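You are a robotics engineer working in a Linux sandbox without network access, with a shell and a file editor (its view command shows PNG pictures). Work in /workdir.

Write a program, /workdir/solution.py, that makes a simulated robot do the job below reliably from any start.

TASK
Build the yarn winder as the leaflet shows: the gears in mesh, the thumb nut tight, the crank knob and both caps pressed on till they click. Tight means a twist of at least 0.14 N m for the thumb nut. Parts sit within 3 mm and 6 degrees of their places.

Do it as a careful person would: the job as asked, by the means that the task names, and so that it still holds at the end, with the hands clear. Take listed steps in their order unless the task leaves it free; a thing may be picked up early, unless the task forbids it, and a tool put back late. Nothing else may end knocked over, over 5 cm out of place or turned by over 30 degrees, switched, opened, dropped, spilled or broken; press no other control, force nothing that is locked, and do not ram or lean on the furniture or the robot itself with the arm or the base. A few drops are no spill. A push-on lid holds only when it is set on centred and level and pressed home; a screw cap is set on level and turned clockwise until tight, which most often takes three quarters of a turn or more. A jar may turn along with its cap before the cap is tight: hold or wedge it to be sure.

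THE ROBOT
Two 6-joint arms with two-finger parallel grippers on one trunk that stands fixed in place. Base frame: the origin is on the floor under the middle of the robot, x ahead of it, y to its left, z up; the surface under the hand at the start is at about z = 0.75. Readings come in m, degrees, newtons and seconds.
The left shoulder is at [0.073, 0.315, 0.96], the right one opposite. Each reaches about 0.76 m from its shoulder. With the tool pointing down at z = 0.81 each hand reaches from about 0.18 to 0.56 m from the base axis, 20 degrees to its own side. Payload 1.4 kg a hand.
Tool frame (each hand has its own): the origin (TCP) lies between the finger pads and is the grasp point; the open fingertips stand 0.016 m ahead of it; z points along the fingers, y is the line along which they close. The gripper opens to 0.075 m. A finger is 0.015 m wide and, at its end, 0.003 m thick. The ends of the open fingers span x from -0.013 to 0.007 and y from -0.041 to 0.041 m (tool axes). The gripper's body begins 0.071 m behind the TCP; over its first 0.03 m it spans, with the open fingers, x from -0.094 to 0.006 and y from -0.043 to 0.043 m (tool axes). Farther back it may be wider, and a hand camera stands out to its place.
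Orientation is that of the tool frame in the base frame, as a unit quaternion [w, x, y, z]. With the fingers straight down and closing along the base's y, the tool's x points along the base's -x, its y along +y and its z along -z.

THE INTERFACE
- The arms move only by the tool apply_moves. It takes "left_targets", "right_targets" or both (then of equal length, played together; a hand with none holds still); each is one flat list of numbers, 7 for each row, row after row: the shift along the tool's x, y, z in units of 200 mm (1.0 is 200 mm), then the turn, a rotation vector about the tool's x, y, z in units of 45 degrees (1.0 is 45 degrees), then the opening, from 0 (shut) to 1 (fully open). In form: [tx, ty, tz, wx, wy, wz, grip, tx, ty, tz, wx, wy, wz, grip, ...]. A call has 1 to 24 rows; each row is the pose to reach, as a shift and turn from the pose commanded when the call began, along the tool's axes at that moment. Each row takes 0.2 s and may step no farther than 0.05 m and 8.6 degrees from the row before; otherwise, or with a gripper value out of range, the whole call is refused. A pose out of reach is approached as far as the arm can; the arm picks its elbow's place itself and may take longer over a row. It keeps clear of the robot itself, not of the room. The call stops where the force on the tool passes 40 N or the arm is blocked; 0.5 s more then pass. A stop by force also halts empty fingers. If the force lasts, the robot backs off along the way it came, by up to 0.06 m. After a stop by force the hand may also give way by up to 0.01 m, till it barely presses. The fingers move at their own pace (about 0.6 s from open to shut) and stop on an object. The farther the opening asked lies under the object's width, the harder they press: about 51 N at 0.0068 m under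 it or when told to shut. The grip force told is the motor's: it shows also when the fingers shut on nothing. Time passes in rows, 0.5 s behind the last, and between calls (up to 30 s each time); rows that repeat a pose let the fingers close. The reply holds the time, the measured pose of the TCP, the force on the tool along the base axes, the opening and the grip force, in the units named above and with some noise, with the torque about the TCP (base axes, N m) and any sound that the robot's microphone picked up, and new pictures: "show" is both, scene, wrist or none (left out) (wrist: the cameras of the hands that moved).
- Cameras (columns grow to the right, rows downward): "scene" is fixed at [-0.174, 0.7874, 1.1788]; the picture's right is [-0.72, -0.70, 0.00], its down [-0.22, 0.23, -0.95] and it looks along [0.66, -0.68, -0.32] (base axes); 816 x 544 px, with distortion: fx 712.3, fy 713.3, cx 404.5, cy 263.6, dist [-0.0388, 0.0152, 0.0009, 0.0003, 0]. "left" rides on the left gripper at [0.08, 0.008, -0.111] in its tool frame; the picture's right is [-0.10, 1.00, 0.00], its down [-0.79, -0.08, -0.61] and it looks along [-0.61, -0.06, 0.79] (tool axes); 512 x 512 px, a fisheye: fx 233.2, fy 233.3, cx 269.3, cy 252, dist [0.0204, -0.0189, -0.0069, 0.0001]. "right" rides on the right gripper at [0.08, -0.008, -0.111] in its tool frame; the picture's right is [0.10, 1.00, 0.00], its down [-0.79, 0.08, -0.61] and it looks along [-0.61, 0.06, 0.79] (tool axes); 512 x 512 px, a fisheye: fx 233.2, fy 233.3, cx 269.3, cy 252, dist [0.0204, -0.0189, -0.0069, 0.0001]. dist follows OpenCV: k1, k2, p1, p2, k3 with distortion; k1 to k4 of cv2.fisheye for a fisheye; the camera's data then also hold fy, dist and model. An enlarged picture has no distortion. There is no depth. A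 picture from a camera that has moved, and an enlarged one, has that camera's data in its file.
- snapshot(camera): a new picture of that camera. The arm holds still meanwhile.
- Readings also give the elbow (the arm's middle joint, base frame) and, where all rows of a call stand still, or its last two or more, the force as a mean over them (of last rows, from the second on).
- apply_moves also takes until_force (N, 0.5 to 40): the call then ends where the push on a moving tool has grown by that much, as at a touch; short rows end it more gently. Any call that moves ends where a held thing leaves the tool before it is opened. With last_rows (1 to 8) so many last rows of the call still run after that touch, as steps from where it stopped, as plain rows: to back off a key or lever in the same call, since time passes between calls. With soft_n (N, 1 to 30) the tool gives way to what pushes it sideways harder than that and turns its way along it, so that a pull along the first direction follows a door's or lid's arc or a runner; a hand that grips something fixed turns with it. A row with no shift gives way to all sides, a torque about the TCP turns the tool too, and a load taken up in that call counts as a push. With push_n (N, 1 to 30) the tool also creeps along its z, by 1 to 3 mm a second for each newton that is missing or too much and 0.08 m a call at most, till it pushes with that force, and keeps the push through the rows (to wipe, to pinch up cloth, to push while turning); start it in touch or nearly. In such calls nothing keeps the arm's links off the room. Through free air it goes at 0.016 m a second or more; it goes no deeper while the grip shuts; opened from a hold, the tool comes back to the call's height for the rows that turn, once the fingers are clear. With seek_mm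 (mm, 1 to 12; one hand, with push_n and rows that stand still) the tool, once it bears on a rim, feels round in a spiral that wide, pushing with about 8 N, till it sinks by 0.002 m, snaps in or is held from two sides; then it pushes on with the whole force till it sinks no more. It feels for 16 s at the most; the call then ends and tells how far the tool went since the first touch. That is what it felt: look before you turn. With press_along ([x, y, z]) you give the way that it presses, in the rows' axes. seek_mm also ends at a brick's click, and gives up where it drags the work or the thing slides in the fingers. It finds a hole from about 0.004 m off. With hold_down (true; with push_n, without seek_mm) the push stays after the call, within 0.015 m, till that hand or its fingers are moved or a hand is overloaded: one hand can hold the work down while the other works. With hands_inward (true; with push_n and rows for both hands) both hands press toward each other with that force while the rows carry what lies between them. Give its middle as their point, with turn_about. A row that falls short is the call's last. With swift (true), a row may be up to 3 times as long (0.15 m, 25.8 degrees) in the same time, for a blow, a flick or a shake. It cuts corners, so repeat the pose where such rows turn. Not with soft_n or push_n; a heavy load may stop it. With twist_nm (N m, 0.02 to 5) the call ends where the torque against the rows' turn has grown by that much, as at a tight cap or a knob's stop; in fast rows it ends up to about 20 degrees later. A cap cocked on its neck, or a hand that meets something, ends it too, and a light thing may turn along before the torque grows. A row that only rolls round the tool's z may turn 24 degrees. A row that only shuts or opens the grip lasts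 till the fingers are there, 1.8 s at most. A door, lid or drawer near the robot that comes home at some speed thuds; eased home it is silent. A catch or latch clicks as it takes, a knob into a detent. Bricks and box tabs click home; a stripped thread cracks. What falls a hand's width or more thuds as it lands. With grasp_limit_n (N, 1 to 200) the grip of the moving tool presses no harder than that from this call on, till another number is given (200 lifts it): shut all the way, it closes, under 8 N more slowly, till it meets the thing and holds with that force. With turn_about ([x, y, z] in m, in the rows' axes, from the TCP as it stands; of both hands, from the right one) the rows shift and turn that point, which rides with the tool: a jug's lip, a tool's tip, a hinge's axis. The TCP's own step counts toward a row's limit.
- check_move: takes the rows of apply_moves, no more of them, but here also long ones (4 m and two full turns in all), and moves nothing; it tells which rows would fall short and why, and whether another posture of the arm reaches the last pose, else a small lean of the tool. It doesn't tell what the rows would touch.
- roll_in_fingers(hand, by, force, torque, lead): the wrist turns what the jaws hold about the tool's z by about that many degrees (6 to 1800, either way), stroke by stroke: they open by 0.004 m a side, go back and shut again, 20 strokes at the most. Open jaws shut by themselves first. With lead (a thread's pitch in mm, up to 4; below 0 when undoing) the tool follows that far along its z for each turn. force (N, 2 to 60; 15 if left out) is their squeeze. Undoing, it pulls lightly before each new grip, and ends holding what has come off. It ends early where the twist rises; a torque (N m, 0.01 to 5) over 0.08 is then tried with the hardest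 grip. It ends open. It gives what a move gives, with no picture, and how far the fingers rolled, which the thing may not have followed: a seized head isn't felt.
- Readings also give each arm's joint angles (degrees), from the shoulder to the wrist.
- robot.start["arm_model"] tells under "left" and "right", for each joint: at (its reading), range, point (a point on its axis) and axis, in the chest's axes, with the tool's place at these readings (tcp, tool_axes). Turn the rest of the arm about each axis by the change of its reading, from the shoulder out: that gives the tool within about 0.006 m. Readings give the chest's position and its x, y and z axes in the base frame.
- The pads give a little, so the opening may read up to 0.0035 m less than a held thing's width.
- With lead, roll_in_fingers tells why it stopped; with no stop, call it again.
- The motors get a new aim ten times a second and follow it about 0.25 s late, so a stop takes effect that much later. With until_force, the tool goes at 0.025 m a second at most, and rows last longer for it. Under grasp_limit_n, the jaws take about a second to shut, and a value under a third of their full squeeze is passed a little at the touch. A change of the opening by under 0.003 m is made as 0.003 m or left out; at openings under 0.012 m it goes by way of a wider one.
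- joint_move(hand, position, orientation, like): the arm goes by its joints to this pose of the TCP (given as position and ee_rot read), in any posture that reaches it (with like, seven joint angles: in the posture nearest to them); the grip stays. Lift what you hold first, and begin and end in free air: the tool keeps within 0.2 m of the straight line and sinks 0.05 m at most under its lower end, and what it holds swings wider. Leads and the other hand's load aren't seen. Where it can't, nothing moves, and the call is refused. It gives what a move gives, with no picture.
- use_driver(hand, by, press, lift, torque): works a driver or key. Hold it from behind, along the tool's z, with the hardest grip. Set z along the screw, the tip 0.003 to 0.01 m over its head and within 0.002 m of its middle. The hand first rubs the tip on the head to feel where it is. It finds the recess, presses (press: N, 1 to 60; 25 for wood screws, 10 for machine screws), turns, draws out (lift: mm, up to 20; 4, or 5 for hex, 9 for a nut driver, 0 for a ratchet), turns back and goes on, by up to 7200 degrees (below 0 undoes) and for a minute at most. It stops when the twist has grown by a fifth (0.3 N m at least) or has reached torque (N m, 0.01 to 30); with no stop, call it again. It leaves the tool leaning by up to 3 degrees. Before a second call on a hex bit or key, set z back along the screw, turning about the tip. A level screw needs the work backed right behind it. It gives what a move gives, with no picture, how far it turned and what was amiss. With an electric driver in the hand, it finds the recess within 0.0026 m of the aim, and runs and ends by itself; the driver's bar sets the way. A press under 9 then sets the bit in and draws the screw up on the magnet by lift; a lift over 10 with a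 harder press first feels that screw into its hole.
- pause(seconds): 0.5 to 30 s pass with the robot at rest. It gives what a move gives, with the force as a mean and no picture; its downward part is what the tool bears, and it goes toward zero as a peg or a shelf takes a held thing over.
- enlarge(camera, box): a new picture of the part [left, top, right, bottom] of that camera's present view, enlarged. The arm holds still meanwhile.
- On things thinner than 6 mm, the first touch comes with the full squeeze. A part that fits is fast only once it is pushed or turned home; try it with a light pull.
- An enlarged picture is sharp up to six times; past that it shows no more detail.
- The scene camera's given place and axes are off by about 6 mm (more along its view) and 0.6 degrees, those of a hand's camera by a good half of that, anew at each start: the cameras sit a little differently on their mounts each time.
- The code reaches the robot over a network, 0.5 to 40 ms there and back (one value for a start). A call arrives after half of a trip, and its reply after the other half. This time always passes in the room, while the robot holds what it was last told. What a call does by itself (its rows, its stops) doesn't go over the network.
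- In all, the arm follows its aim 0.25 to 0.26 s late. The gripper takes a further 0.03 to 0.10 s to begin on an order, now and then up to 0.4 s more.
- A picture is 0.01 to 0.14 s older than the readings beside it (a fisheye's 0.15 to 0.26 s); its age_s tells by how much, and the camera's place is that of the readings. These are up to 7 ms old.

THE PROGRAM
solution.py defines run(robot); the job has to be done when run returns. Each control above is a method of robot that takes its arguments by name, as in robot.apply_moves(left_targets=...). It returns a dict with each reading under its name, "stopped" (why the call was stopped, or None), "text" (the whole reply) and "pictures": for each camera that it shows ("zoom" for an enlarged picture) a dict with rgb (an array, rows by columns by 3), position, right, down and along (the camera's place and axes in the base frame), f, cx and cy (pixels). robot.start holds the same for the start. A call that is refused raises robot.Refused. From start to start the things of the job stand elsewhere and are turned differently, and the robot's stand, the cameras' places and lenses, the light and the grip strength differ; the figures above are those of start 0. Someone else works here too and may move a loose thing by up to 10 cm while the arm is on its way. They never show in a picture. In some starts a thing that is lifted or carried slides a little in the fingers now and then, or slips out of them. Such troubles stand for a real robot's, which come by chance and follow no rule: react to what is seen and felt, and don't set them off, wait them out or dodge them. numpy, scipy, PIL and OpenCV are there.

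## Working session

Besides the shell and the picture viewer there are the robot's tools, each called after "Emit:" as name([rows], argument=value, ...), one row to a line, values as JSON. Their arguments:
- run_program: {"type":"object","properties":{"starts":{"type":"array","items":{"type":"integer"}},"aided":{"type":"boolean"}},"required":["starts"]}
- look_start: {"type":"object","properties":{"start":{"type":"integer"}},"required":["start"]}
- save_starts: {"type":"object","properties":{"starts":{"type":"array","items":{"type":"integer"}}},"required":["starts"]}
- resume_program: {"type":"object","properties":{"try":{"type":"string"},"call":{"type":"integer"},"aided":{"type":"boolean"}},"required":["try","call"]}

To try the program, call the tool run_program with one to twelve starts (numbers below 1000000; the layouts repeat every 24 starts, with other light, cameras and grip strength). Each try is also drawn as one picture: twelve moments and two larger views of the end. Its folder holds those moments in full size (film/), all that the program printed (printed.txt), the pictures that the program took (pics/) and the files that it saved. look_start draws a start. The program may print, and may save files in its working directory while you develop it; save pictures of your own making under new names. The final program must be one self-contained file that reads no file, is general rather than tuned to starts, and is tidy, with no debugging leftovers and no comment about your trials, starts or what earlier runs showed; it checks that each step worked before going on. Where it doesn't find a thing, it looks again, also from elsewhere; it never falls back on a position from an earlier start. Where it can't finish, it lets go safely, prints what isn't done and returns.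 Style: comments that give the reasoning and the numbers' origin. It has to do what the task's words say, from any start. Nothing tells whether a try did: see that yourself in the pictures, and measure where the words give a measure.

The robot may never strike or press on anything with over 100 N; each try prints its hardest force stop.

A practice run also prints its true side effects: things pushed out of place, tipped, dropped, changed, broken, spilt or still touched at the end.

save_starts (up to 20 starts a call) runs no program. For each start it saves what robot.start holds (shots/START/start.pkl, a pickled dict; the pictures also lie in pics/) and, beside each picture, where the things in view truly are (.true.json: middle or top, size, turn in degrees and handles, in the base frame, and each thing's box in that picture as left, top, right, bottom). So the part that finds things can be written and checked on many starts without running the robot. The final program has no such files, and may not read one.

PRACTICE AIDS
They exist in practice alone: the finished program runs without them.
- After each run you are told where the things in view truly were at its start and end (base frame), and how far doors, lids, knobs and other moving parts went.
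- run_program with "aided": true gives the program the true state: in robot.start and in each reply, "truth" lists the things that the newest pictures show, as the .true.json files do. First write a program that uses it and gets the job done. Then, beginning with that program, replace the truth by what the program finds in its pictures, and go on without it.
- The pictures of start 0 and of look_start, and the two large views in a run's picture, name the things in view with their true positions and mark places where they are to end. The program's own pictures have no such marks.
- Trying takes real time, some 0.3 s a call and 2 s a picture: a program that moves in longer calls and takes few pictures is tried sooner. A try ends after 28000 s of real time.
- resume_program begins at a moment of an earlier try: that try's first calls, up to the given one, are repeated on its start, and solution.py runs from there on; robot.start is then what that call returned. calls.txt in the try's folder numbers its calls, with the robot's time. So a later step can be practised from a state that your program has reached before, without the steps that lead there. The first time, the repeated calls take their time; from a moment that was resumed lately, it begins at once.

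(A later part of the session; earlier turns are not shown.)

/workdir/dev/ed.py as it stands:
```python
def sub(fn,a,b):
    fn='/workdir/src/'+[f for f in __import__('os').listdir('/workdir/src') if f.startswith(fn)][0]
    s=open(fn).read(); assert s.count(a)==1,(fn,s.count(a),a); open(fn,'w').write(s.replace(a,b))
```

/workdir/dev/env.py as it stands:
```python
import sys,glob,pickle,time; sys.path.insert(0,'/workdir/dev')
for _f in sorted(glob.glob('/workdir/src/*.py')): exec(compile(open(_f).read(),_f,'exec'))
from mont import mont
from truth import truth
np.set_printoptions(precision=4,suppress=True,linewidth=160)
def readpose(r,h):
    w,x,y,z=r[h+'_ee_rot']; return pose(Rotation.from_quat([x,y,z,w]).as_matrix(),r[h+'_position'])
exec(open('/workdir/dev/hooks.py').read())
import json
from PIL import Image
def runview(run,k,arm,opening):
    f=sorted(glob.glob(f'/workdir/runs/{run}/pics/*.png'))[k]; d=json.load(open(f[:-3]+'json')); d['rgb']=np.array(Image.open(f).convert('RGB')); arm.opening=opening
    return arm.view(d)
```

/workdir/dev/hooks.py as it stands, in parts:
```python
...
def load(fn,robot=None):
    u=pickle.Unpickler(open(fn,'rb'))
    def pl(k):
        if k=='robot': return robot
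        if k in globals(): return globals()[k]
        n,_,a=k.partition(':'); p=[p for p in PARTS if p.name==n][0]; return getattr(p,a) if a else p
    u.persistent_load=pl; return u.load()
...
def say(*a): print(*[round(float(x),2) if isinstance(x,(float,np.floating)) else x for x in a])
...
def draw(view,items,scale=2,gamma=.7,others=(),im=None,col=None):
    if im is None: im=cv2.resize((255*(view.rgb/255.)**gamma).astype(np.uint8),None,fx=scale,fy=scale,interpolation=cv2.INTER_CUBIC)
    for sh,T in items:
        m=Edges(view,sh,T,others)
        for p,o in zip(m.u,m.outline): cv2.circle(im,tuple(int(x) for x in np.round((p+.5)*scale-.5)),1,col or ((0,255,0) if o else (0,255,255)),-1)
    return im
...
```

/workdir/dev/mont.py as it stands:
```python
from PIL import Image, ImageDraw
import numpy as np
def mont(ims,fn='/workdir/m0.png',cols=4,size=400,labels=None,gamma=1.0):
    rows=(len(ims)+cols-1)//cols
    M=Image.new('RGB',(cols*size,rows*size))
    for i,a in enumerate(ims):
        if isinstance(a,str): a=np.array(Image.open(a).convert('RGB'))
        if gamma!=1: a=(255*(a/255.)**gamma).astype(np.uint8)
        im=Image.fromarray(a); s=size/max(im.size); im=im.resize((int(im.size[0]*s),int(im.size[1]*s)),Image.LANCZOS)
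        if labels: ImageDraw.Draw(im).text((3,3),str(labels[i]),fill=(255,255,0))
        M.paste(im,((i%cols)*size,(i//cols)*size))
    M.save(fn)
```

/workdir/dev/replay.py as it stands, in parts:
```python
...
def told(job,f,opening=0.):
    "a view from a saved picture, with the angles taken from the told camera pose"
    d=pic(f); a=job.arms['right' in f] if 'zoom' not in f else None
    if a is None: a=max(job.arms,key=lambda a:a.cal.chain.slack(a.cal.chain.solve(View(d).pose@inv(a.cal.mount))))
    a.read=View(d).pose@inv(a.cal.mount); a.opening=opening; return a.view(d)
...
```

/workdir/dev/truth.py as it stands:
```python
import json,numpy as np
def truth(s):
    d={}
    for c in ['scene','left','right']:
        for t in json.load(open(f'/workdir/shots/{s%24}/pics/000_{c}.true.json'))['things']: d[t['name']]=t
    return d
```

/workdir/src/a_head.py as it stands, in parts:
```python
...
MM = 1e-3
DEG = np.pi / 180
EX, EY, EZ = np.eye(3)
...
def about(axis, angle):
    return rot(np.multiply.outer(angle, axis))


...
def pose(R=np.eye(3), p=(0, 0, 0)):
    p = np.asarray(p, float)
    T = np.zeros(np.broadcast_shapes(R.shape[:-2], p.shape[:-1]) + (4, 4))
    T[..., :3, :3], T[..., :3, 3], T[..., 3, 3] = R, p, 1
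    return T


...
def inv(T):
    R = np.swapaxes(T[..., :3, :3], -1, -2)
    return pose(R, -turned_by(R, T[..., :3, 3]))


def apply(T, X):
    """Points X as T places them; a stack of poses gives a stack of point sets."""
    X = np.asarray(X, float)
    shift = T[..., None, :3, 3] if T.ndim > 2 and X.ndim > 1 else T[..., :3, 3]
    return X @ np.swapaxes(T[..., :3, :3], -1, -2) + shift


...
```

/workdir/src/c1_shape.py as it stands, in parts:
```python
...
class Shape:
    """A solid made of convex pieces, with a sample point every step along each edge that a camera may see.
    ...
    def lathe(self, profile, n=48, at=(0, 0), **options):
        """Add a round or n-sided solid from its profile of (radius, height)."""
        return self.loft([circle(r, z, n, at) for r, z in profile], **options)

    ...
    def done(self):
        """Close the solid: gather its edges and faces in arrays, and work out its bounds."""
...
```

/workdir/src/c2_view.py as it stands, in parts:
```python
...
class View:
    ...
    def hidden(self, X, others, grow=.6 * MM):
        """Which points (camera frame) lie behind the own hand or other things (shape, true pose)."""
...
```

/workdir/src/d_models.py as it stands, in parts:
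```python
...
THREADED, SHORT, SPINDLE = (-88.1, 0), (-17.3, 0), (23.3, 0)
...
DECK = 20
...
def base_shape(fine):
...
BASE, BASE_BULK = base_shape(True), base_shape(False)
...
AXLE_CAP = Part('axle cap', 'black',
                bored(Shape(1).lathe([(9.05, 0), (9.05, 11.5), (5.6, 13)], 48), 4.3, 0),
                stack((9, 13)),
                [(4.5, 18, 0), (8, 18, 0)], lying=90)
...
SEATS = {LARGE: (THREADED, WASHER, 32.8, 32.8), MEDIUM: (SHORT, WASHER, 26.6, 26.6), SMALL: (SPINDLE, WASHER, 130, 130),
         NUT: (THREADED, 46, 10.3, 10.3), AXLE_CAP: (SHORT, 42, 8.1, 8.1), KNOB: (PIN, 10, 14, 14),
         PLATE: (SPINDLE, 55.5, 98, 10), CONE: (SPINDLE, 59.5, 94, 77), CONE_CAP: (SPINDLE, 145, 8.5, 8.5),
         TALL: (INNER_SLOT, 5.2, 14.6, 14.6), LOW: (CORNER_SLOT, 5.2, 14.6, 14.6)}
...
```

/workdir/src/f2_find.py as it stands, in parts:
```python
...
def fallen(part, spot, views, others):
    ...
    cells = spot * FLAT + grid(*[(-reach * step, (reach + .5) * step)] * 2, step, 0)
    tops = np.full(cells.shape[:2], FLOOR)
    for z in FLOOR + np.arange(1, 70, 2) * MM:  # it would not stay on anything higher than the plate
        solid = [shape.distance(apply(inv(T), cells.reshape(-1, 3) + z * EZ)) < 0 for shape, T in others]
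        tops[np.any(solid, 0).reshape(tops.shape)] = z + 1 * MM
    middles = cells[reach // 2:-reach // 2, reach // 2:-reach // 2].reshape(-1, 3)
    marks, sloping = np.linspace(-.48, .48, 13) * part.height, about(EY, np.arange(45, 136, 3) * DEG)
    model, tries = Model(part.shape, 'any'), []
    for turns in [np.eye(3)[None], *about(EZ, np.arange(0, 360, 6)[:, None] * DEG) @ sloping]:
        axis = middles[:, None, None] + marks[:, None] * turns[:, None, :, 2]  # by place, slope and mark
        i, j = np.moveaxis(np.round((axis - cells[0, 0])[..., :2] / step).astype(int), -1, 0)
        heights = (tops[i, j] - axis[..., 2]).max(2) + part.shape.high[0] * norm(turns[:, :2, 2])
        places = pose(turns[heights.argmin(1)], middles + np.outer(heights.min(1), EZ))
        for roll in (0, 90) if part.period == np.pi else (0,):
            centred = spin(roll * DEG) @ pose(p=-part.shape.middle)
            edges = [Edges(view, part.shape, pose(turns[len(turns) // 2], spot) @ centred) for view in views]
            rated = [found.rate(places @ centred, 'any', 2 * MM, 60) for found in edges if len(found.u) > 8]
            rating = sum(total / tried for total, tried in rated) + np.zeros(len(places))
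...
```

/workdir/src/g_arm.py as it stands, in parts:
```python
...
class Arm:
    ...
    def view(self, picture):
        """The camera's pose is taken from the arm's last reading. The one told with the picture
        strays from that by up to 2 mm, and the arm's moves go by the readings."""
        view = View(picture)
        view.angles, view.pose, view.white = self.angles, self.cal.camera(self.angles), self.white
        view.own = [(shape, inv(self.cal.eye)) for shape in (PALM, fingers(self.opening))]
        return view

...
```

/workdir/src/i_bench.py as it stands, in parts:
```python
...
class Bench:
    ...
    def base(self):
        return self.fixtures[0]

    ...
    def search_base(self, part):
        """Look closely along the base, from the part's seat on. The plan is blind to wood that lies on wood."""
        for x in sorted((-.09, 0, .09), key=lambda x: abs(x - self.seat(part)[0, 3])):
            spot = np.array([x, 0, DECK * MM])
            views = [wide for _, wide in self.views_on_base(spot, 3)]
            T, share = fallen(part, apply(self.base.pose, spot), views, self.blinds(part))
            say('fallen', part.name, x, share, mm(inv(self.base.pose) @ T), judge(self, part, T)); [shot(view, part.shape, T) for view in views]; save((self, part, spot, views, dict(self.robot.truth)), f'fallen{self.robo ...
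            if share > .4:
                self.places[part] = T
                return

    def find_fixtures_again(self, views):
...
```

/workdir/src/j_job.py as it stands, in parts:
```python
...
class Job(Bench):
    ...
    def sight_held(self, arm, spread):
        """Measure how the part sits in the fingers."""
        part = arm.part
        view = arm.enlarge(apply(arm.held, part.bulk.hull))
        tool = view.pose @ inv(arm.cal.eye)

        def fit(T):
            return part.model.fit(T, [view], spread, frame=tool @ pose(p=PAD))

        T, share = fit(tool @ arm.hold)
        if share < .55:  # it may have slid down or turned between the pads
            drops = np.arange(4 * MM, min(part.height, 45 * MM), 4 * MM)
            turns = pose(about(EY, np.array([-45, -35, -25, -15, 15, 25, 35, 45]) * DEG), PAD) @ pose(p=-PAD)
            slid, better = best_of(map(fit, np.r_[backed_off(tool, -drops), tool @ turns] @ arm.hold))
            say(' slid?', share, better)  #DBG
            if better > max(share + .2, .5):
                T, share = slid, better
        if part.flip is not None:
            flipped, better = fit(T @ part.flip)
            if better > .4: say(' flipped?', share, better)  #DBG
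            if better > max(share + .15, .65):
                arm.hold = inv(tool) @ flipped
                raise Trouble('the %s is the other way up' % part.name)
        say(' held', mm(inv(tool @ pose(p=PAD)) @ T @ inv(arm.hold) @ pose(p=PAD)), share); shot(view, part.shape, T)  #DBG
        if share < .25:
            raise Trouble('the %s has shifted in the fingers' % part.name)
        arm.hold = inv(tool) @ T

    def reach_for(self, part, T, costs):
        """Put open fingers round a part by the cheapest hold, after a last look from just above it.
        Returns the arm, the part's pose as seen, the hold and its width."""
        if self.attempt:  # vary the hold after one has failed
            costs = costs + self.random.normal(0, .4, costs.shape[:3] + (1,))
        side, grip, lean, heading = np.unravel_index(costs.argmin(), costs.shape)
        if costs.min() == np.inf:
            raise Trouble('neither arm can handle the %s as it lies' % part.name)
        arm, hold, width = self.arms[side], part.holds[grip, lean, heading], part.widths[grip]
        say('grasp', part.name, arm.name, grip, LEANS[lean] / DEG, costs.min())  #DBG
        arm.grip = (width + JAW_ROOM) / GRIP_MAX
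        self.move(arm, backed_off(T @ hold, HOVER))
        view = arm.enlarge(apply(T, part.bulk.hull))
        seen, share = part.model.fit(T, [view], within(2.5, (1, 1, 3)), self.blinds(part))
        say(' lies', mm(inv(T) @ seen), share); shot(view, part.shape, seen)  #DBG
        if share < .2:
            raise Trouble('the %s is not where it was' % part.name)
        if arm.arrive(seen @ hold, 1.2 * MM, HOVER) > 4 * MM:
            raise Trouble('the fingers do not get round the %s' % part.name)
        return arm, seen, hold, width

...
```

```bash
cd /workdir && grep -n "sight_held" src/*.py; sed -n 1,30p src/j_job.py; sed -n 90,330p src/j_job.py
```

```text
src/j_job.py:30:    def sight_held(self, arm, spread):
src/j_job.py:124:            self.sight_held(arm, within((2, .7, 2), (1.5, 4, 1.5)))
src/j_job.py:145:            self.sight_held(arm, within((2, .5, 2), (1, 4, 1)))
# ---------------------------------------------------------------- the job

ATTEMPTS = 6  # for each part; enough for a moved thing, a slip and a few holds that do not work out
THREAD = 1.25 * MM  # the pitch of M8
UPRIGHT = np.cos(8 * DEG)  # a part that leans further is not threaded on its peg


class Job(Bench):
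    """Puts the parts on. A step that finds something amiss raises Trouble, and build starts the part anew."""

    def __init__(self, robot):
        super().__init__(robot)
        self.attempt, self.random = 0, np.random.default_rng(0)

    def seat_stop(self, part):
        """The part's seat, with the turns in which it may be put on."""
        T, tolls = self.base.pose @ self.seat(part), 0.
        if part is SMALL:  # only whole teeth keep it in mesh
            tolls = np.where(abs(wrap(part.spins, part.pitch)) < 1e-6, 0, np.inf)
        if part is LARGE:  # its pin should end where an arm can put the knob on, and away from the spindle
            pins = apply(T @ spin(part.spins), np.r_[PIN, 0] * MM)
            reach = np.min([norm((pins - arm.cal.chain.foot)[:, :2]) for arm in self.arms], 0)
            # Fingers that point straight down reach 0.48 m from the arm's foot.
            tolls = 15 * (reach - max(reach.min(), .48)).clip(0) + .3 * (1 + np.cos(part.spins))
        return Stop(part, T, self.arms, self.obstacles(part), tolls, (SEATS[part][2] + 18) * MM)

    def spare_stops(self, part):
        return spare_stops(part, self.arms, self.fixtures, self.obstacles(part))

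    def sight_held(self, arm, spread):
        arm.part, arm.width, arm.hold = part, width, pose(turn, apply(local, centre) * [1, 0, 1] - turn @ centre)
        arm.origin = arm.tool
        del self.places[part]
        return arm

    def let_go(self, arm):
        """Open the fingers, and raise them until nothing is left between them."""
        if arm.part:
            self.places[arm.part] = arm.held
        arm.part = None
        arm.set_grip(arm.opening + JAW_ROOM + 1.5 * MM)
        tools = backed_off(arm.tool, np.arange(HOVER, .16, .01))
        angles, slack = arm.cal.solve(tools)
        gaps = clearances(arm.balls(angles, 0), self.obstacles()).min(1)
        enough = (gaps > 8 * MM) | np.r_[slack[1:] < -3 * DEG, True]
        arm.glide(tools[enough.argmax()], step=.012, rest=2)

    def set_down(self, arm, tool):
        """Bring the tool to that pose, rest the part there with 1 N, and let go of it."""
        self.move(arm, shifted(tool, 15 * MM * EZ))
        arm.descend(arm.allowing(tool), 12 * MM, apply(tool @ arm.hold, arm.part.shape.middle), 1)
        say(' set down', mm(inv(tool @ arm.hold) @ arm.held))  #DBG
        self.let_go(arm)

    def fetch(self, part):
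        """Take a part by a hold with which it can be put on. Where no such hold is to be had, set it down
        in between: turned, or where the other arm reaches it. Returns the arm and the seat to aim for."""
        for _ in range(5):
            if part not in self.places:
                raise Trouble('the %s is nowhere to be seen' % part.name)
            start, seat = Stop(part, self.places[part], self.arms, self.obstacles(part)), self.seat_stop(part)
            costs, stops = route(part, start, seat, lambda: self.spare_stops(part))
            arm = self.grasp(part, costs)
            arm.glide(shifted(arm.tool, HOVER * EZ), step=.012, rest=2)
            self.sight_held(arm, within((2, .7, 2), (1.5, 4, 1.5)))
            offers = [(*stop.offer(arm), stop) for stop in stops]
            cost, T, stop = min(offers, key=lambda offer: offer[0] + offer[2].to_go)
            if cost + stop.to_go == np.inf:
                raise Trouble('the %s sits badly in the fingers' % part.name)
            if stop is seat:
                return arm, inv(self.base.pose) @ T
            say(' via', T[:3, 3], T[:3, 2], cost)  #DBG
            self.set_down(arm, T @ inv(arm.hold))
            self.find(part)
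        raise Trouble('the %s cannot be turned the right way' % part.name)

    def line_up(self, arm, seat, height):
        """Hover the part that high over its seat, and measure both from there. Seats are in the base's frame."""
        part, mate = arm.part, MATES.get(arm.part)
        for _ in range(3):
            goal = self.base.pose @ seat @ pose(p=height * EZ) @ inv(arm.hold)
            if norm((arm.tool - goal)[:2, 3]) > .02:
                self.move(arm, goal)
            else:
                arm.descend(arm.allowing(goal), 9 * MM)
            self.sight_held(arm, within((2, .5, 2), (1, 4, 1)))
            views = self.sight_base(arm, seat[:3, 3] + (height - 10 * MM) * EZ)
            if mate:  # it may have turned since it was put on
                T, share = mate.model.fit(self.base.pose @ self.mounted[mate], views,
                                          within(.4, (.3, .3, mate.pitch / DEG / 6)), self.blinds(mate))
                say(' mate', mm(inv(self.base.pose @ self.mounted[mate]) @ T), share)  #DBG
                if share > .45:
                    self.mounted[mate] = spin(yaw_of(inv(self.base.pose) @ T), self.mounted[mate][:3, 3])
            # Of the turns in which it fits, take the one nearest to how it hangs.
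            seat, repeat = self.seat(part), part.pitch if part is SMALL else part.period
            hangs = yaw_of(inv(self.base.pose @ seat) @ arm.held)
            seat = seat @ spin(hangs - wrap(hangs, repeat) if part in (MEDIUM, SMALL, PLATE, TALL, LOW) else hangs)
            off = untwist(inv(self.base.pose @ seat @ pose(p=height * EZ)) @ arm.held)
            if norm(off[:3]) < 5 * MM and norm(off[3:]) < 3 * DEG:
                break
        return seat

    def peck(self, arm, seat):
        """Dab the part on its peg, each time at the likeliest spot that is left, until it sinks.
        Returns the seat as the arm has felt it.

        The first dab is 3 mm off on purpose: it tells how high the part stays when it misses. Dabs may
        nudge the work, so after ten of them it is measured anew, and the next ones are firmer."""
        entry = SEATS[arm.part][3] * MM
        cells, untried = grid((-.006, .0061), (-.006, .0061), .25 * MM, 0), 1
        for firmness in (1, 1.5, 2, 2):
            seat = self.line_up(arm, seat, entry + 8 * MM)
            over = self.base.pose @ seat @ pose(p=(entry - 1 * MM) * EZ)
            ray = unit((arm.tool @ arm.cal.eye - over)[:3, 3])
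            along = unit(ray * FLAT)
            across = np.cross(along, EZ)
            force = firmness * max(2.5, 8 * MM / arm.give(over[:3, 3]))  # enough to sink plainly
            force = min(force, arm.firmest(over[:3, 3]))
            spot, trim, top, untried = 3 * MM * across, np.zeros(3), -3 * MM, untried ** .5
            for count in range(11):
                arm.descend(arm.allowing(shifted(over @ inv(arm.hold), spot + trim)), 9 * MM, over[:3, 3], force)
                off = (arm.held - over)[:3, 3]
                say('   peck along/side/z', np.array([off @ along, off @ across, off[2]]) * 1e3, np.array([spot @ along, spot @ across]) * 1e3, force, said(arm))  #DBG
                if norm(off * FLAT) > 8 * MM:  # it has slid off beside the peg
                    break
                if off[2] < top - 1.4 * MM:  # dabs that miss differ in height by less than that
                    felt = shifted(self.base.pose @ seat, off * FLAT)
                    if self.beside_peg(arm, seat):
                        break
                    return felt
                top = max(top, off[2])
                trim -= .8 * (off - spot) * FLAT
                if count:  # play and chamfer would have caught a peg within about 0.8 mm
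                    untried *= 1 - .9 * np.exp(-(norm((cells - off) * FLAT) / (.8 * MM)) ** 4)
                # The camera judges distance less well than direction, and a wrong distance shows in the height.
                miss = cells - 1.5 * top * ray[2] * ray
                doubt = (.6 + 1.8 * ray @ along) * MM
                belief = (1 + ((miss @ along / doubt) ** 2 + (miss @ across / (.6 * MM)) ** 2) / 4) ** -3
                spot = cells.reshape(-1, 3)[cv2.GaussianBlur(belief * untried, (0, 0), 2).argmax()]
            arm.glide(shifted(arm.tool, (12 * MM - off[2]) * EZ), step=.008)
        raise Trouble('the %s does not find its peg' % arm.part.name)

    def beside_peg(self, arm, seat):
        """Whether a part has sunk because its foot slid off the peg's side. That feels like a catch, and a narrow
        foot can get so far when the dabs drag the base away. It is then 11 mm or more from the peg's middle,
        which a new look at the base tells from a catch even with the camera's 3 mm of error."""
        if arm.part not in (NUT, AXLE_CAP, KNOB):
            return False
        self.sight_base(arm, seat[:3, 3])
        say('   beside?', arm.part.name, (arm.held - self.base.pose @ seat)[:3, 3] * 1e3)  #DBG
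        return norm((arm.held - self.base.pose @ seat)[:2, 3]) > 7 * MM

    def lower(self, arm, seat, height, force):
        """Press the part toward that height over its seat. Returns how high it is then."""
        now, jams = (arm.held - seat)[2, 3], 0
        while True:  # in stages, since the force grows with the way that the part fails to follow
            stage = max(height, now - (8 if now > (SEATS[arm.part][3] - 7) * MM else 20) * MM)
            arm.press(shifted(seat @ inv(arm.hold), np.outer([(now + stage) / 2, stage], EZ)), seat[:3, 3], force)
            now = (arm.held - seat)[2, 3]
            say('   lower', stage * 1e3, force, mm(inv(seat) @ arm.held), said(arm))  #DBG
            if stage == height:
                return now
            if now > stage + 5 * MM:  # a pull to the side makes it bind, so give way to the peg
                seat, jams = shifted(seat, (arm.held - seat)[:3, 3] * FLAT), jams + 1
                if jams > 2:
                    raise Trouble('the %s sticks on its way down' % arm.part.name)

    def push_home(self, arm, seat):
        """Bring a part that is on its peg down as far as this hold allows, and let go of it."""
        part = arm.part
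        if part in (MEDIUM, SMALL, PLATE):  # if it lands on its mate's teeth or corners, try it turned a little
            for turn in np.array([0, 1, -1, 2, -2, 3]) * part.pitch / 6:
                if self.lower(arm, seat @ spin(turn), 3 * MM, 3) < 6.5 * MM:  # on top of them it stays 10 mm high
                    break
                self.lower(arm, seat @ spin(turn), 16 * MM, 0)
            seat = seat @ spin(turn)
        height = self.lower(arm, seat, 7 * MM * (part is NUT), 3.5)  # the nut's thread takes 7 mm over its seat
        # Push fits take up to 25 N, and the joints' friction swallows about 5 N more.
        for force in range(8, 37 if part in CLICKING else 25, 4):
            home = arm.clicked if part in CLICKING else height < 1.5 * MM or part is NUT
            if home or not arm.pulse(shifted(seat @ inv(arm.hold), max(height - 1 * MM, 0) * EZ), seat[:3, 3], force):
                break
            height = (arm.held - seat)[2, 3]
            say('   pulse', force, mm(inv(seat) @ arm.held), said(arm))  #DBG
        if arm.clicked:
            self.fastened.add(part)
        self.lower(arm, seat, max(height, 0), 0)
        self.let_go(arm)

    def press_again(self, part):
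        """Take a part that sits too high on its peg from as nearly above as can be, and push it home."""
        costs = Stop(part, self.places[part], self.arms, self.obstacles(part)).costs + own_costs(part)
        arm = self.grasp(part, costs + 8 * (1 - np.cos(LEANS))[:, None])
        self.push_home(arm, spin(yaw_of(arm.held), (*arm.held[:2, 3], (self.base.pose @ self.seat(part))[2, 3])))

    def plan_stroke(self):
        """The arm and the hold that can turn the nut furthest in one go, its first heading and its sweep."""
        headings, best = np.arange(0, 360, 10) * DEG, (-np.inf,)
        seat, obstacles = self.base.pose @ self.seat(NUT), self.obstacles(NUT)
        for arm, lean in itertools.product(self.arms, np.arange(-20, 71, 10) * DEG):
            hold = pose(tool_axes(0, lean), 9.5 * MM * EZ) @ pose(p=-PAD)
            costs = pose_costs(arm, seat @ spin(headings) @ hold, NUT.widths[0] + JAW_ROOM, obstacles, HOVER)
            for first, steps in itertools.product(range(36), (3, 6, 9, 12, 15)):
                worth = 2.5 * np.log(steps) - costs[first - np.arange(steps + 1)].max()
                if worth > best[0]:
                    best = worth, arm, spin(headings[first]) @ hold, steps * 10 * DEG
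        if best[0] == -np.inf:
            raise Trouble('neither arm can turn the thumb nut')
        return best[1:]

    def stroke(self, arm, start, sweep, height):
        """Turn the gripped nut clockwise by at most sweep. Returns how far it went, and whether it is tight.

        The wrist's springs serve as a torque wrench: turning freely, the tool trails its aim by about
        0.5 degrees, and each further degree is 0.175 N m. Near the end each step leads by only 4 degrees,
        which limits the twist to 0.6 N m. A lag of 2.5 degrees is over twice the twist that is asked for.
        The hand then leans on the base, so that the table holds it; if it turns along even so, the nut
        has taken more than the 0.14 N m that a lag of 1.3 degrees stands for, and can be turned no further."""
        seat = self.seat(NUT)[:3, 3]
        axis, angle, lag, stalls = apply(self.base.pose, seat), 0, 0, 0

        def tool(turn):
            return pose(p=axis) @ spin(-turn) @ pose(p=-axis) @ start

        while angle < sweep - 3 * DEG and stalls < 2:
            left = height - THREAD * angle / (2 * np.pi)
            near = lag > 1.3 * DEG or left < .6 * MM
            aim = min(angle + (4 if near else 15 if left < 2.5 * MM else 30) * DEG, sweep + 1 * DEG)
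            arm.press(tool(np.linspace(angle, aim, 5)[1:]), axis, min(12 if left < .6 * MM else 5, arm.firmest(axis)))
            lag = yaw_of(arm.tool @ inv(tool(aim)))
            angle, stalled = aim - lag, lag > 2.5 * DEG
            if left < 1.5 * MM: say('     ', aim / DEG, lag / DEG, arm.firmest(axis), said(arm))  #DBG
            if lag > 1.3 * DEG and left < 1.2 * MM and not stalled:
                before = self.base.pose
                arm.press(tool(angle), axis, 0)
                self.sight_base(arm, seat + 10 * MM * EZ)
                stalled = yaw_of(before @ inv(self.base.pose)) > 1 * DEG
            stalls = stalls + 1 if stalled else 0
        arm.press(tool(angle), axis, 0)
        return angle, stalls == 2

    def screw(self):
        """Turn the nut down in strokes until it is tight, and watch that it sinks meanwhile."""
        arm, hold, sweep = self.plan_stroke()
        say('screw', arm.name, angle_between(hold[:3, 2], -EZ) / DEG, sweep / DEG)  #DBG
        height = (inv(self.base.pose) @ self.places[NUT] - self.seat(NUT))[2, 3]
        turned, lowest = 0, height

        def tool(angle, lift=0.):
            return self.base.pose @ self.seat(NUT) @ spin(-angle, (height + lift) * EZ) @ hold

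        arm.grip = (NUT.widths[0] + JAW_ROOM) / GRIP_MAX
        self.move(arm, tool(0, HOVER))
        for count in itertools.count():
            arm.descend(tool(0, 0 if count else 12 * MM), 5 * MM)
            if count % 3 == 0 or height < 1.2 * MM:  # the base creeps a little with each stroke
                views = self.sight_base(arm, self.seat(NUT)[:3, 3] + 10 * MM * EZ)
                seat = self.base.pose @ self.seat(NUT)
                T, share = fit_spin(NUT, shifted(seat, height * EZ), views[:1],
                                    within((.4, .4, 1.2), (1, 1, 6)), self.blinds(NUT))
                say('  nut', count, turned / DEG, height * 1e3, mm(inv(seat) @ T), share); shot(views[0], NUT.shape, T)  #DBG
                self.places[NUT], height = T, (T - seat)[2, 3]
                if height < lowest - .7 * MM:
                    turned, lowest = 0, height
                if share < .3 or height < -2.2 * MM or turned > 3 * 360 * DEG:  # three turns should sink it by 3.75 mm
                    raise Trouble('the thumb nut does not go down')
                arm.arrive(tool(0), 1.2 * MM, 5 * MM if count else 12 * MM)
            arm.set_grip(0)
            angle, tight = self.stroke(arm, tool(0), sweep, height)
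            turned += angle
            height = max(height - THREAD * angle / (2 * np.pi), 0)
```

```bash
cd /workdir && grep -n "^class Model" -A130 src/*.py | cut -d- -f3- | head -170; grep -n "BASE_BULK" src/*.py; ls tries 2>/dev/null | tail -5; ls
```

```text
src/c2_view.py:167:class Model:
    """Shapes that move as one. Each member is (shape, its pose in the model, colour, what hides it
    within the model)."""

    def __init__(self, shape, colour, blinds=(), members=()):
        self.members, self.middle = [(shape, pose(), colour, blinds), *members], shape.middle

    def shown(self, T, views, others):
        """Each member in each view: view, shape, its pose in the model, colour, what may hide it."""
        return [(view, shape, local, colour, [*others, *((bulk, T @ S) for bulk, S in blinds)])
                for view in views for shape, local, colour, blinds in self.members]

    def narrow_down(self, T, views, spread, others=(), frame=None):
        """Try many poses around T, then ever closer around the best of them. spread tells how far T
        may be off: three shifts and three turns, in the given frame or about the model's middle.
        Returns the best pose and its rating, about 1.5 if it suits well."""
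        frame = T @ pose(p=self.middle) if frame is None else frame
        edges = [(Edges(view, shape, T @ local, blinds), local, colour)
                 for view, shape, local, colour, blinds in self.shown(T, views, others)]
        edges = [entry for entry in edges if len(entry[0].u) > 8]
        if not edges:
            return T, 0.
        random, best = np.random.default_rng(0), np.zeros((12, 6))
        for scale in (1.1, .5, .25, .12):
            draws = np.r_[best, np.repeat(best, 40, 0) + scale * random.standard_normal((480, 6))]
            poses = frame @ twist(draws * spread) @ inv(frame) @ T
            gap = np.clip(.6 * scale * max(spread[:3]), .3 * MM, 4 * MM)
            totals, tried = zip(*(found.rate(poses @ local, colour, gap, max(50, 200 // len(edges)))
                                  for found, local, colour in edges))
            rating = sum(totals) / (sum(tried) + 10)
            order = np.argsort(.008 * (draws ** 2).sum(1) - rating)[:12]
            best = draws[order]
        return rigid(poses[order[0]]), rating[order[0]]

    def refine(self, T, views, spread, others=(), frame=None, prior=None):
        """Pull a pose that is nearly right onto the edges in the views, by least squares."""
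        prior = T if prior is None else prior
        frame = prior @ pose(p=self.middle) if frame is None else frame
        link, stiffness = inv(prior) @ frame, spread ** -2
        for reach in np.array([1.5, 1.5, 1, 1, .7]) * MM:
            H, b = np.diag(stiffness), -stiffness * untwist(inv(frame) @ T @ link)
            for view, shape, local, colour, blinds in self.shown(T, views, others):
                match = Match(view, shape, T @ local, reach, blinds, likeness(view, colour))
                dH, db = match.equations(match.by_thing @ adjoint(inv(local) @ link))
                H, b = H + dH, b + db
            T = rigid(T @ link @ twist(np.linalg.solve(H, b)) @ inv(link))
        return T

    def agreement(self, T, views, others=()):
        """The share of the visible edges that lie within about 0.25 mm of an edge in the pictures."""
        found, expected = 0, 3  # the 3 keeps a handful of lucky samples from counting for much
        for view, shape, local, _, blinds in self.shown(T, views, others):
            match = Match(view, shape, T @ local, 1 * MM, blinds)
            close = np.exp(-.5 * (match.offset / np.maximum(.7, .25 * MM * match.scale)) ** 2)
            found += (match.expected * close * ramp(match.contrast, .012, .04)).sum()
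            expected += match.expected.sum()
        return found / expected

    def fit(self, T, views, spread, others=(), frame=None):
        """The pose near T that suits the views best, and its agreement with them. Wood grain offers
        edges everywhere, so they only count where the colours are right too."""
        close, rating = self.narrow_down(T, views, spread, others, frame)
        T = self.refine(close, views, spread, others, frame, T)
        return T, self.agreement(T, views, others) * float(ramp(rating, .25, .6))


def best_of(fits):
    """Of several pairs of pose and share, the one that suits the pictures best."""
    return max(fits, key=lambda found: found[1])


def within(shift, turn):
    """A spread from millimetres and degrees, each one number or three."""
    return np.r_[np.ones(3) * shift * MM, np.ones(3) * turn * DEG]
src/d_models.py:72:BASE, BASE_BULK = base_shape(True), base_shape(False)
src/f1_survey.py:141:    base = Fixture(BASE, BASE_BULK, find_slab(views, 'beech', BASE_BULK))
src/i_bench.py:163:                self.find(part, plan.spots(part, [thing for thing in self.blinds(part) if thing[0] is not BASE_BULK]))
bak
dev
lst.py
m0.png
m1.png
o1.txt
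o2.txt
pics
runs
shots
solution.py
src
start0
t.py
t2.py
t3.py
```

```bash
cd /workdir && export OMP_NUM_THREADS=1 && sed -n 40,75p src/d_models.py && cat dev/ed.py && grep -n "points" src/c1_shape.py | head; ls runs | tail -12; ls runs/057_start7206 | head -30; grep -n "shifted in the fingers" -B6 runs/057_start7206/printed.txt | head -40
```

```text
    + [beads((-42, 0, -100), (-42, 0, -170), 34), beads((0, 0, -112), (65, 0, -112), 10),
       beads((78, -8, -111), (78, 8, -111), 21)])


def hand_balls(opening):
    both = [FINGER_BALLS * [1, side, 1, 1] + [0, side * opening / 2, 0, 0] for side in (1, -1)]
    return np.vstack(both + [BODY_BALLS])


FLOOR = TABLE - 1 * MM  # the wood's rounded edges make the models stand this much too high
# The base, in millimetres: its axles and slots from its middle, and heights over the table.
THREADED, SHORT, SPINDLE = (-88.1, 0), (-17.3, 0), (23.3, 0)
INNER_SLOT, CORNER_SLOT = (92.3, 0), (127.3, 25.1)
DECK = 20
WASHER = DECK + 3.5  # the gears run on washers


def base_shape(fine):
    # The wood's edges are rounded, which makes the outline look a little thinner than the board.
    shape = Shape(3.1 if fine else None).box(290, 109.7, .9, DECK - .9, corner=16 * fine, creases=False)
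    for at, steps in ((THREADED, [(5, 26), (4, 36.3)]), (SHORT, [(4, 30.1)]), (SPINDLE, [(3, 133.4)])):
        low = DECK
        for r, top in [(9, 3.5)] + steps:
            shape.lathe([(r, low), (r, DECK + top)], 24 if fine else 8, at, tag=1)
            low = DECK + top
    if fine:
        shape.step = 1.5
        for at in (INNER_SLOT, CORNER_SLOT):
            shape.hole(rectangle(7, 12.5, DECK, at), tag=1)
    return shape.done()


BASE, BASE_BULK = base_shape(True), base_shape(False)
BOARD = Shape(6).box(199.6, 249.4, 1.5, 6.5, creases=False).done()
BOARD_BULK = Shape().box(200, 250, 0, 7).done()

def sub(fn,a,b):
    fn='/workdir/src/'+[f for f in __import__('os').listdir('/workdir/src') if f.startswith(fn)][0]
    s=open(fn).read(); assert s.count(a)==1,(fn,s.count(a),a); open(fn,'w').write(s.replace(a,b))
33:        """Add the solid between rings of points that run anticlockwise and follow one another upward."""
67:        self.points, self.along, self.n1, self.n2 = np.split(rows[:, :12], 4, axis=1)
79:        """Distance of points from the solid, below zero inside; near corners it comes out short."""
95:        front1, front2 = (((eye - self.points) * n).sum(1) > 0 for n in (self.n1, self.n2))
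98:        hidden, backed = self.crossed(self.points[index], eye)
055_start4804
055_start4810
055_start4811
056_start2412
057_start7200
057_start7201
057_start7202
057_start7205
057_start7206
057_start7208
057_start7209
057_start7215
calls.log
calls.txt
fallen1696.pkl
film
film.png
job1416.pkl
job1455.pkl
job1493.pkl
job1524.pkl
job1728.pkl
job1884.pkl
job189.pkl
job218.pkl
job251.pkl
job577.pkl
log.txt
ov
pics
printed.txt
solution.py
1:the axle cap has shifted in the fingers.
2:the axle cap has shifted in the fingers.
3-the axle cap is not where it was.
4:the axle cap has shifted in the fingers.
5:the axle cap has shifted in the fingers.
6:the axle cap has shifted in the fingers.
```

```bash
cd /workdir && export OMP_NUM_THREADS=1 && cat > /tmp/e.py <<'EOF'
exec(open('/workdir/dev/ed.py').read())
sub('j', """        T, share = fit(tool @ arm.hold)
        if share < .55:  # it may have slid down or turned between the pads
""", """        T, share = fit(tool @ arm.hold)
        if share < .55 and self.behind_spindle(view, part, tool @ arm.hold):  # the last measure is the better one
            say(' behind the spindle', share)  #DBG
            return
        if share < .55:  # it may have slid down or turned between the pads
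""")
sub('j', """    def reach_for(self, part, T, costs):
""", """    def behind_spindle(self, view, part, T):
        \"\"\"Whether the spindle, with 2 mm of doubt about its place, hides much of what the hand leaves in view.\"\"\"
        points = apply(inv(view.pose) @ T, part.shape.points[::5])
        points = points[~view.hidden(points, [])]
        return view.hidden(points, [(SPINDLE_BULK, self.base.pose)], 2 * MM).sum() > .4 * len(points)

    def reach_for(self, part, T, costs):
""")
sub('d', """BASE, BASE_BULK = base_shape(True), base_shape(False)
""", """BASE, BASE_BULK = base_shape(True), base_shape(False)
SPINDLE_BULK = Shape().lathe([(3, DECK), (3, DECK + 133.4)], 8, SPINDLE).done()
""")
sub('i', "            if share > .4:\n                self.places[part] = T\n                return\n", "            if share > .5:\n                self.places[part] = T\n                return\n")
sub('f2', """    for turns in [np.eye(3)[None], *about(EZ, np.arange(0, 360, 6)[:, None] * DEG) @ sloping]:
""", """    standing = about(EZ, np.arange(0, 90, 15)[:, None] * DEG)
    for turns in [*standing, *about(EZ, np.arange(0, 360, 6)[:, None] * DEG) @ sloping]:
""")
EOF
python3 /tmp/e.py && cat dev/tfallen.py && cat dev/build.py && grep -n "shifted in the fingers\|held\|^grasp axle\|axle" runs/057_start7206/log.txt | sed -n 1,60p; ls runs/057_start7206/ov | head -80
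```

```text
exec(open('/workdir/dev/replay.py').read())
run='055_start2412'
job=load(f'/workdir/runs/{run}/job776.pkl',None)
views=[told(job,f'/workdir/runs/{run}/pics/{k}_zoom.png') for k in (902,906)]
job.places={}; B=job.base.pose
for v in views:
    T,s=job.assembly().fit(B,[v],within(3,.5)); v.pose=B@inv(T)@v.pose
spot=apply(job.base.pose,np.array([90,0,27])*MM)
t=time.time(); T,share=fallen(TALL,spot,views,job.blinds(TALL)); print(time.time()-t,share,apply(inv(B)@T,TALL.shape.middle)*1e3,angle_between(T[:3,2],EZ)/DEG)
mont([draw(v,[(TALL.shape,T)]) for v in views],cols=3,size=440)
import glob,sys
def source(): return '\n\n'.join(open(f).read() for f in sorted(glob.glob('/workdir/src/*.py')))
if __name__=='__main__':
    s=source()
    if len(sys.argv)>1 and sys.argv[1]!='final': s+='\n\nexec(open("/workdir/dev/hooks.py").read())\n'+open(sys.argv[1]).read()
    else: s=''.join(l for l in s.splitlines(True) if not l.rstrip().endswith('#DBG'))
    open('/workdir/solution.py','w').write(s); print(len(s.splitlines()),'lines')
12:found axle cap 0.81 
18: held [ 0.   -0.04  0.59 -0.14  0.03 -0.34] 0.87
19: held [ 0.11  0.05 -0.24 -0.03  0.06  0.01] 0.87
32: held [-0.3   0.    0.2  -0.06  0.08  0.04] 0.84
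33: held [ 0.04 -0.04 -0.09 -0.06  0.28  0.12] 0.85
49: held [-0.34 -0.    0.29  0.23 -1.84 -0.  ] 0.65
50: held [-0.13 -0.02  0.03  0.    0.42  0.05] 0.69
71: held [-0.54 -0.07  0.62 -0.04 -0.32 -0.04] 0.81
73: held [-0.14 -0.07  0.58 -0.02  0.94 -0.05] 0.72
76: held [ 0.01 -0.01 -0.   -0.01 -0.14 -0.06] 0.73
79: held [-0.14 -0.07  0.21  0.04 -0.11 -0.04] 0.72
171:grasp axle cap left 1 0.0 1.7
175: held [-0.45 -0.12  0.46 -0.03  0.34  0.01] 0.86
177: held [ 0.03 -0.03  0.22 -0.01  0.25  0.  ] 0.09
178:While fitting the axle cap: the axle cap has shifted in the fingers.
186: inspected axle cap [ 0.    0.13  9.55  0.04 -0.01  0.  ] [np.float64(0.0), np.float64(0.0), np.float64(0.0)]
191:found axle cap 0.87 
194:grasp axle cap left 1 0.0 2.01
198: held [-0.4  -0.06  0.38  0.02  0.56 -0.  ] 0.91
200: held [ 0.89  0.03  0.56  0.02 -0.17  0.  ] 0.18
201:While fitting the axle cap: the axle cap has shifted in the fingers.
209: inspected axle cap [ 0.06 -0.08 10.05 -0.01 -0.01 -0.  ] [np.float64(0.0), np.float64(0.0), np.float64(0.0)]
214:found axle cap 0.87 
217:grasp axle cap left 1 0.0 1.69
219:While fitting the axle cap: the axle cap is not where it was.
226: inspected axle cap [0.07 0.11 8.89 0.02 0.   0.  ] [np.float64(0.0), np.float64(0.0), np.float64(0.0)]
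231:found axle cap 0.87 
234:grasp axle cap left 1 0.0 2.3
238: held [ 0.46  0.    0.58 -0.07  0.35 -0.  ] 0.91
240: held [ 0.05 -0.08  0.16 -0.02  0.15 -0.01] 0.2
241:While fitting the axle cap: the axle cap has shifted in the fingers.
256:found axle cap 0.86 
259:grasp axle cap left 1 0.0 1.69
263: held [-0.65 -0.03  0.    0.06 -0.01 -0.  ] 0.91
265: held [ 0.36 -0.1   0.31 -0.01  0.21 -0.  ] 0.15
266:While fitting the axle cap: the axle cap has shifted in the fingers.
274: inspected axle cap [-0.09 -0.02 10.54 -0.02 -0.03 -0.  ] [np.float64(0.0), np.float64(0.0), np.float64(0.02)]
279:found axle cap 0.88 
282:grasp axle cap left 1 0.0 1.28
286: held [-0.47 -0.01  0.2   0.    0.16 -0.  ] 0.91
288: held [ 0.28 -0.08  0.2   0.   -0.11 -0.  ] 0.13
289:While fitting the axle cap: the axle cap has shifted in the fingers.
297: inspected axle cap [-0.03 -0.04  9.96  0.   -0.01  0.  ] [np.float64(0.0), np.float64(0.0), np.float64(0.0)]
302:found axle cap 0.85 
305:grasp axle cap left 1 10.0 1.33
309: held [-0.47 -0.02 -0.    0.09 -0.04 -0.02] 0.91
311: held [-0.18  0.01  0.6   0.01  0.76 -0.  ] 0.74
316:   beside? axle cap [ 0.48 -0.49  0.34]
325: inspected axle cap [   0.2     0.38    0.2    -0.02    0.07 -105.43] [np.float64(0.4), np.float64(0.45), np.float64(0.42)]
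326:[checkpoint 1416 axle cap 2975 s]
333: held [-0.53 -0.06  0.1   0.2  -0.04 -0.11] 0.85
334: held [-0.03  0.01  0.15 -0.02  0.04  0.03] 0.72
337: held [-0.02  0.02  0.06 -0.01 -0.06  0.03] 0.82
354: held [-0.31 -0.16  0.42 -0.16  0.04  0.06] 0.71
356: held [ 0.06 -0.28  0.87 -0.23 -1.62  0.12] 0.41
359: held [-0.14 -0.09  1.14 -0.25 -0.62  0.15] 0.52
361: held [-0.46  0.01  0.49 -0.03  1.07  0.01] 0.56
377: held [-0.48 -0.09  0.17  0.13  0.44 -0.02] 0.92
379: held [ 0.21  0.02 -0.33  0.   -0.23 -0.  ] 0.93
398: held [-1.05  0.01 -0.48  0.02  0.82 -0.05] 0.63
000.jpg
001.jpg
002.jpg
003.jpg
004.jpg
005.jpg
006.jpg
007.jpg
008.jpg
009.jpg
010.jpg
011.jpg
012.jpg
013.jpg
014.jpg
015.jpg
016.jpg
017.jpg
018.jpg
019.jpg
020.jpg
021.jpg
022.jpg
023.jpg
024.jpg
025.jpg
026.jpg
027.jpg
028.jpg
029.jpg
030.jpg
031.jpg
032.jpg
033.jpg
034.jpg
035.jpg
036.jpg
037.jpg
038.jpg
039.jpg
040.jpg
041.jpg
042.jpg
043.jpg
044.jpg
045.jpg
046.jpg
047.jpg
048.jpg
049.jpg
050.jpg
051.jpg
052.jpg
053.jpg
054.jpg
055.jpg
056.jpg
057.jpg
058.jpg
059.jpg
060.jpg
061.jpg
062.jpg
063.jpg
064.jpg
065.jpg
066.jpg
067.jpg
068.jpg
069.jpg
070.jpg
071.jpg
072.jpg
073.jpg
074.jpg
075.jpg
076.jpg
077.jpg
078.jpg
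079.jpg
```

```bash
cd /workdir && export OMP_NUM_THREADS=1 && cat dev/replay.py; sed -n 165,180p runs/057_start7206/log.txt; ls runs/057_start7206/pics | sed -n 1,400p | tr '\n' ' ' | cut -c1-3000; python3 dev/tfallen.py
```

```text
exec(open('/workdir/dev/env.py').read())
class Fake:
    def __init__(s,n): s.start=pickle.load(open(f'/workdir/shots/{n}/start.pkl','rb')); s.start.setdefault('text',''); s.truth=truth(n); s.n=0; s.time=0
def pic(f):
    d=json.load(open(f[:-3]+'json')); d['rgb']=np.array(Image.open(f).convert('RGB')); return d
def wides(run,n):
    job=Job(Fake(n)); W=[[],[]]
    for k,a in enumerate(job.arms):
        a.opening=0.
        W[k]=[a.view(pic(f)) for f in sorted(glob.glob(f'/workdir/runs/{run}_start{n}/pics/*_{a.name}.png'))[1:]]
        a.white=np.median([unit(table_colour(v)) for v in W[k][:9]],0)
        for v in W[k]: v.white=a.white
    return job,W
def zooms(run,job):
    out=[]
    for f in sorted(glob.glob(f'/workdir/runs/{run}/pics/*zoom.png')):
        d=pic(f); k=int(os.path.basename(f)[:3]); nb=glob.glob(f'/workdir/runs/{run}/pics/{k+1:03}_*.png')
        a=job.arms['right' in nb[0]] if nb and 'zoom' not in nb[0] else job.arms[d['position'][1]<0]
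        out.append((k,a.view(d)))
    return out
def told(job,f,opening=0.):
    "a view from a saved picture, with the angles taken from the told camera pose"
    d=pic(f); a=job.arms['right' in f] if 'zoom' not in f else None
    if a is None: a=max(job.arms,key=lambda a:a.cal.chain.slack(a.cal.chain.solve(View(d).pose@inv(a.cal.mount))))
    a.read=View(d).pose@inv(a.cal.mount); a.opening=opening; return a.view(d)
def wide_files(run): return sorted(f for f in glob.glob(f'/workdir/runs/{run}/pics/*.png') if 'zoom' not in f and 'scene' not in f)
      119.73 2.75 15.13 
      120.98 3.13 15.81 
 base [-1.07  1.21  0.75] [-0.05 -0.03  0.19] 0.71
 base [-0.76 -1.69 -0.4 ] [-0.02  0.02  0.04] 0.72
 inspected thumb nut [ 0.03 -0.34  0.04 -0.04 -0.03 -0.02] [np.float64(0.8), np.float64(0.73), np.float64(0.71), np.float64(0.69), np.float64(0.43), np.float64(0.55)]
[checkpoint 577 thumb nut 1101 s]
grasp axle cap left 1 0.0 1.7
 lies [ 1.38  0.88 -0.31 -0.02  0.07  0.01] 0.9
 gripped [-0.71 -1.32 -0.89] 16.7 18.0
 flipped? 0.86 0.87
 held [-0.45 -0.12  0.46 -0.03  0.34  0.01] 0.86
 slid? 0.09 0.08
 held [ 0.03 -0.03  0.22 -0.01  0.25  0.  ] 0.09
While fitting the axle cap: the axle cap has shifted in the fingers.
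 set down [ 0.33  0.6  -1.85 -0.14 -0.38  0.01]
 fixture [(array([ 0.92, -2.28,  0.05]), np.float64(0.73)), (array([ 0.91, -2.27, -0.  ]), np.float64(0.73))]
000_left.json 000_left.png 000_right.json 000_right.png 000_scene.json 000_scene.png 005_left.json 005_left.png 008_left.json 008_left.png 010_left.json 010_left.png 013_left.json 013_left.png 015_left.json 015_left.png 018_left.json 018_left.png 020_left.json 020_left.png 023_left.json 023_left.png 025_left.json 025_left.png 029_right.json 029_right.png 032_right.json 032_right.png 034_right.json 034_right.png 037_right.json 037_right.png 039_right.json 039_right.png 042_right.json 042_right.png 044_right.json 044_right.png 047_right.json 047_right.png 049_right.json 049_right.png 052_zoom.json 052_zoom.png 054_zoom.json 054_zoom.png 058_zoom.json 058_zoom.png 062_zoom.json 062_zoom.png 067_zoom.json 067_zoom.png 071_zoom.json 071_zoom.png 075_zoom.json 075_zoom.png 080_zoom.json 080_zoom.png 085_zoom.json 085_zoom.png 089_zoom.json 089_zoom.png 094_zoom.json 094_zoom.png 098_zoom.json 098_zoom.png 1001_zoom.json 1001_zoom.png 1006_zoom.json 1006_zoom.png 1009_zoom.json 1009_zoom.png 1012_zoom.json 1012_zoom.png 1015_zoom.json 1015_zoom.png 1018_zoom.json 1018_zoom.png 101_zoom.json 101_zoom.png 1021_zoom.json 1021_zoom.png 1025_zoom.json 1025_zoom.png 1028_zoom.json 1028_zoom.png 1031_zoom.json 1031_zoom.png 1035_zoom.json 1035_zoom.png 1039_zoom.json 1039_zoom.png 1042_zoom.json 1042_zoom.png 1046_zoom.json 1046_zoom.png 1051_zoom.json 1051_zoom.png 1055_zoom.json 1055_zoom.png 1059_zoom.json 1059_zoom.png 105_zoom.json 105_zoom.png 1069_left.json 1069_left.png 1071_left.json 1071_left.png 1073_left.json 1073_left.png 1075_left.json 1075_left.png 1077_left.json 1077_left.png 1079_left.json 1079_left.png 1081_left.json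 1081_left.png 1083_left.json 1083_left.png 1085_left.json 1085_left.png 1088_right.json 1088_right.png 1090_right.json 1090_right.png 1092_right.json 1092_right.png 1094_right.json 1094_right.png 1096_right.json 1096_right.png 1098_right.json 1098_right.png 109_zoom.json 109_zoom.png 1100_right.json 1100_right.png 1102_right.json 1102_right.png 1105_right.json 1105_right.png 1109_zoom.json 1109_zoom.png 1110_zoom.json 1110_zoom.png 1113_zoom.json 1113_zoom.png 1114_zoom.json 1114_zoom.png 1118_zoom.json 1118_zoom.png 1121_zoom.json 1121_zoom.png 1125_zoom.json 1125_zoom.png 1128_zoom.json 1128_zoom.png 112_zoom.json 112_zoom.png 1131_zoom.json 1131_zoom.png 1135_zoom.json 1135_zoom.png 1138_zoom.json 1138_zoom.png 1141_zoom.json 1141_zoom.png 1145_zoom.json 1145_zoom.png 1148_zoom.json 1148_zoom.png 1151_zoom.json 1151_zoom.png 1155_zoom.json 1155_zoom.png 1158_zoom.json 1158_zoom.png 1161_zoom.json 1161_zoom.png 1165_zoom.json 1165_zoom.png 1168_zoom.json 1168_zoom.png 1171_zoom.json 1171_zoom.png 1175_zoom.json 1175_zoom.png 1179_zoom.json 1179_zoom.png 117_zoom.json 117_zoom.png 1182_zoom.json 1182_zoom.png 1185_zoom.json 1185_zoom.png 1188_zoom.json 1188_zoom.png 1192_zoom.json 1192_zoom.png 1195_zoom.json 1195_zoom.png 1206_left.json 1206_left.png 1208_left.json 1208_left.png 1210_left.json 1210_left.png 1212_left.json 1212_
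6.991448402404785 0.67031560464499 [101.38  -2.84  44.71] 63.052201287833654
```

```bash
cd /workdir && export OMP_NUM_THREADS=1 && cat > /tmp/t.py <<'EOF'
exec(open('/workdir/dev/replay.py').read())
run='057_start7206'
job=load(f'/workdir/runs/{run}/job577.pkl',None)
fs=[f for f in sorted(glob.glob(f'/workdir/runs/{run}/pics/*zoom.png'),key=lambda f:int(os.path.basename(f).split('_')[0])) if 577<int(os.path.basename(f).split('_')[0])<605]
print([os.path.basename(f) for f in fs])
seat=job.base.pose@job.seat(AXLE_CAP)@pose(p=(SEATS[AXLE_CAP][3]+8)*MM*EZ)
out=[]
for f in fs:
    v=told(job,f,.017)
    points = apply(inv(v.pose) @ seat, AXLE_CAP.shape.points[::5]); points = points[~v.hidden(points, [])]
    print(f[-14:],len(points),v.hidden(points, [(SPINDLE_BULK, job.base.pose)], 2 * MM).mean(), job.behind_spindle(v,AXLE_CAP,seat))
    out.append(draw(v,[(AXLE_CAP.shape,seat),(SPINDLE_BULK,job.base.pose)]))
mont(out,cols=4,size=330)
EOF
python3 /tmp/t.py; grep -n "def mont" -A8 dev/env.py
```

```text
['593_zoom.png', '594_zoom.png', '598_zoom.png', '599_zoom.png', '602_zoom.png', '603_zoom.png']
s/593_zoom.png 188 0.0 False
s/594_zoom.png 188 0.0 False
s/598_zoom.png 188 0.0 False
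s/599_zoom.png 188 0.0 False
s/602_zoom.png 188 0.0 False
s/603_zoom.png 188 0.0 False
```

```bash
cd /workdir && export OMP_NUM_THREADS=1 && grep -n "mont" dev/*.py | head -3; ls -t *.png /tmp/*.png | head -3; sed -n 575,605p runs/057_start7206/calls.txt | cut -c1-150
```

```text
dev/ba.py:2:from vis import *; from mont import *
dev/c5.py:24:mont([Z[k].rgb for k in[(31,'tall yarn guide'),(31,'short yarn guide'),(35,'tall yarn guide'),(37,'slots'),(33,'cone cap'),(3,'thumb nut')]],cols=3,size=620,gamma=.7)
dev/env.py:3:from mont import mont
m0.png
m1.png
575 1101.3 s apply_moves
576 1101.3 s enlarge
577 1101.3 s enlarge
578 1107.5 s apply_moves
579 1109.6 s apply_moves
580 1109.7 s enlarge
581 1113.0 s apply_moves
582 1117.0 s apply_moves
583 1118.5 s apply_moves
584 1120.2 s apply_moves
585 1120.3 s enlarge
586 1126.0 s apply_moves
587 1126.7 s apply_moves
588 1129.0 s apply_moves
589 1129.0 s enlarge
590 1130.4 s apply_moves
591 1144.5 s apply_moves
592 1146.8 s apply_moves
593 1149.3 s apply_moves
594 1150.9 s apply_moves
595 1152.6 s apply_moves
596 1158.0 s apply_moves
597 1158.8 s apply_moves
598 1161.3 s apply_moves
599 1161.3 s snapshot
600 1164.1 s apply_moves
601 1164.1 s snapshot
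602 1167.0 s apply_moves
603 1167.0 s snapshot
604 1171.0 s apply_moves
605 1171.0 s snapshotls: cannot access '/tmp/*.png': No such file or directory
```

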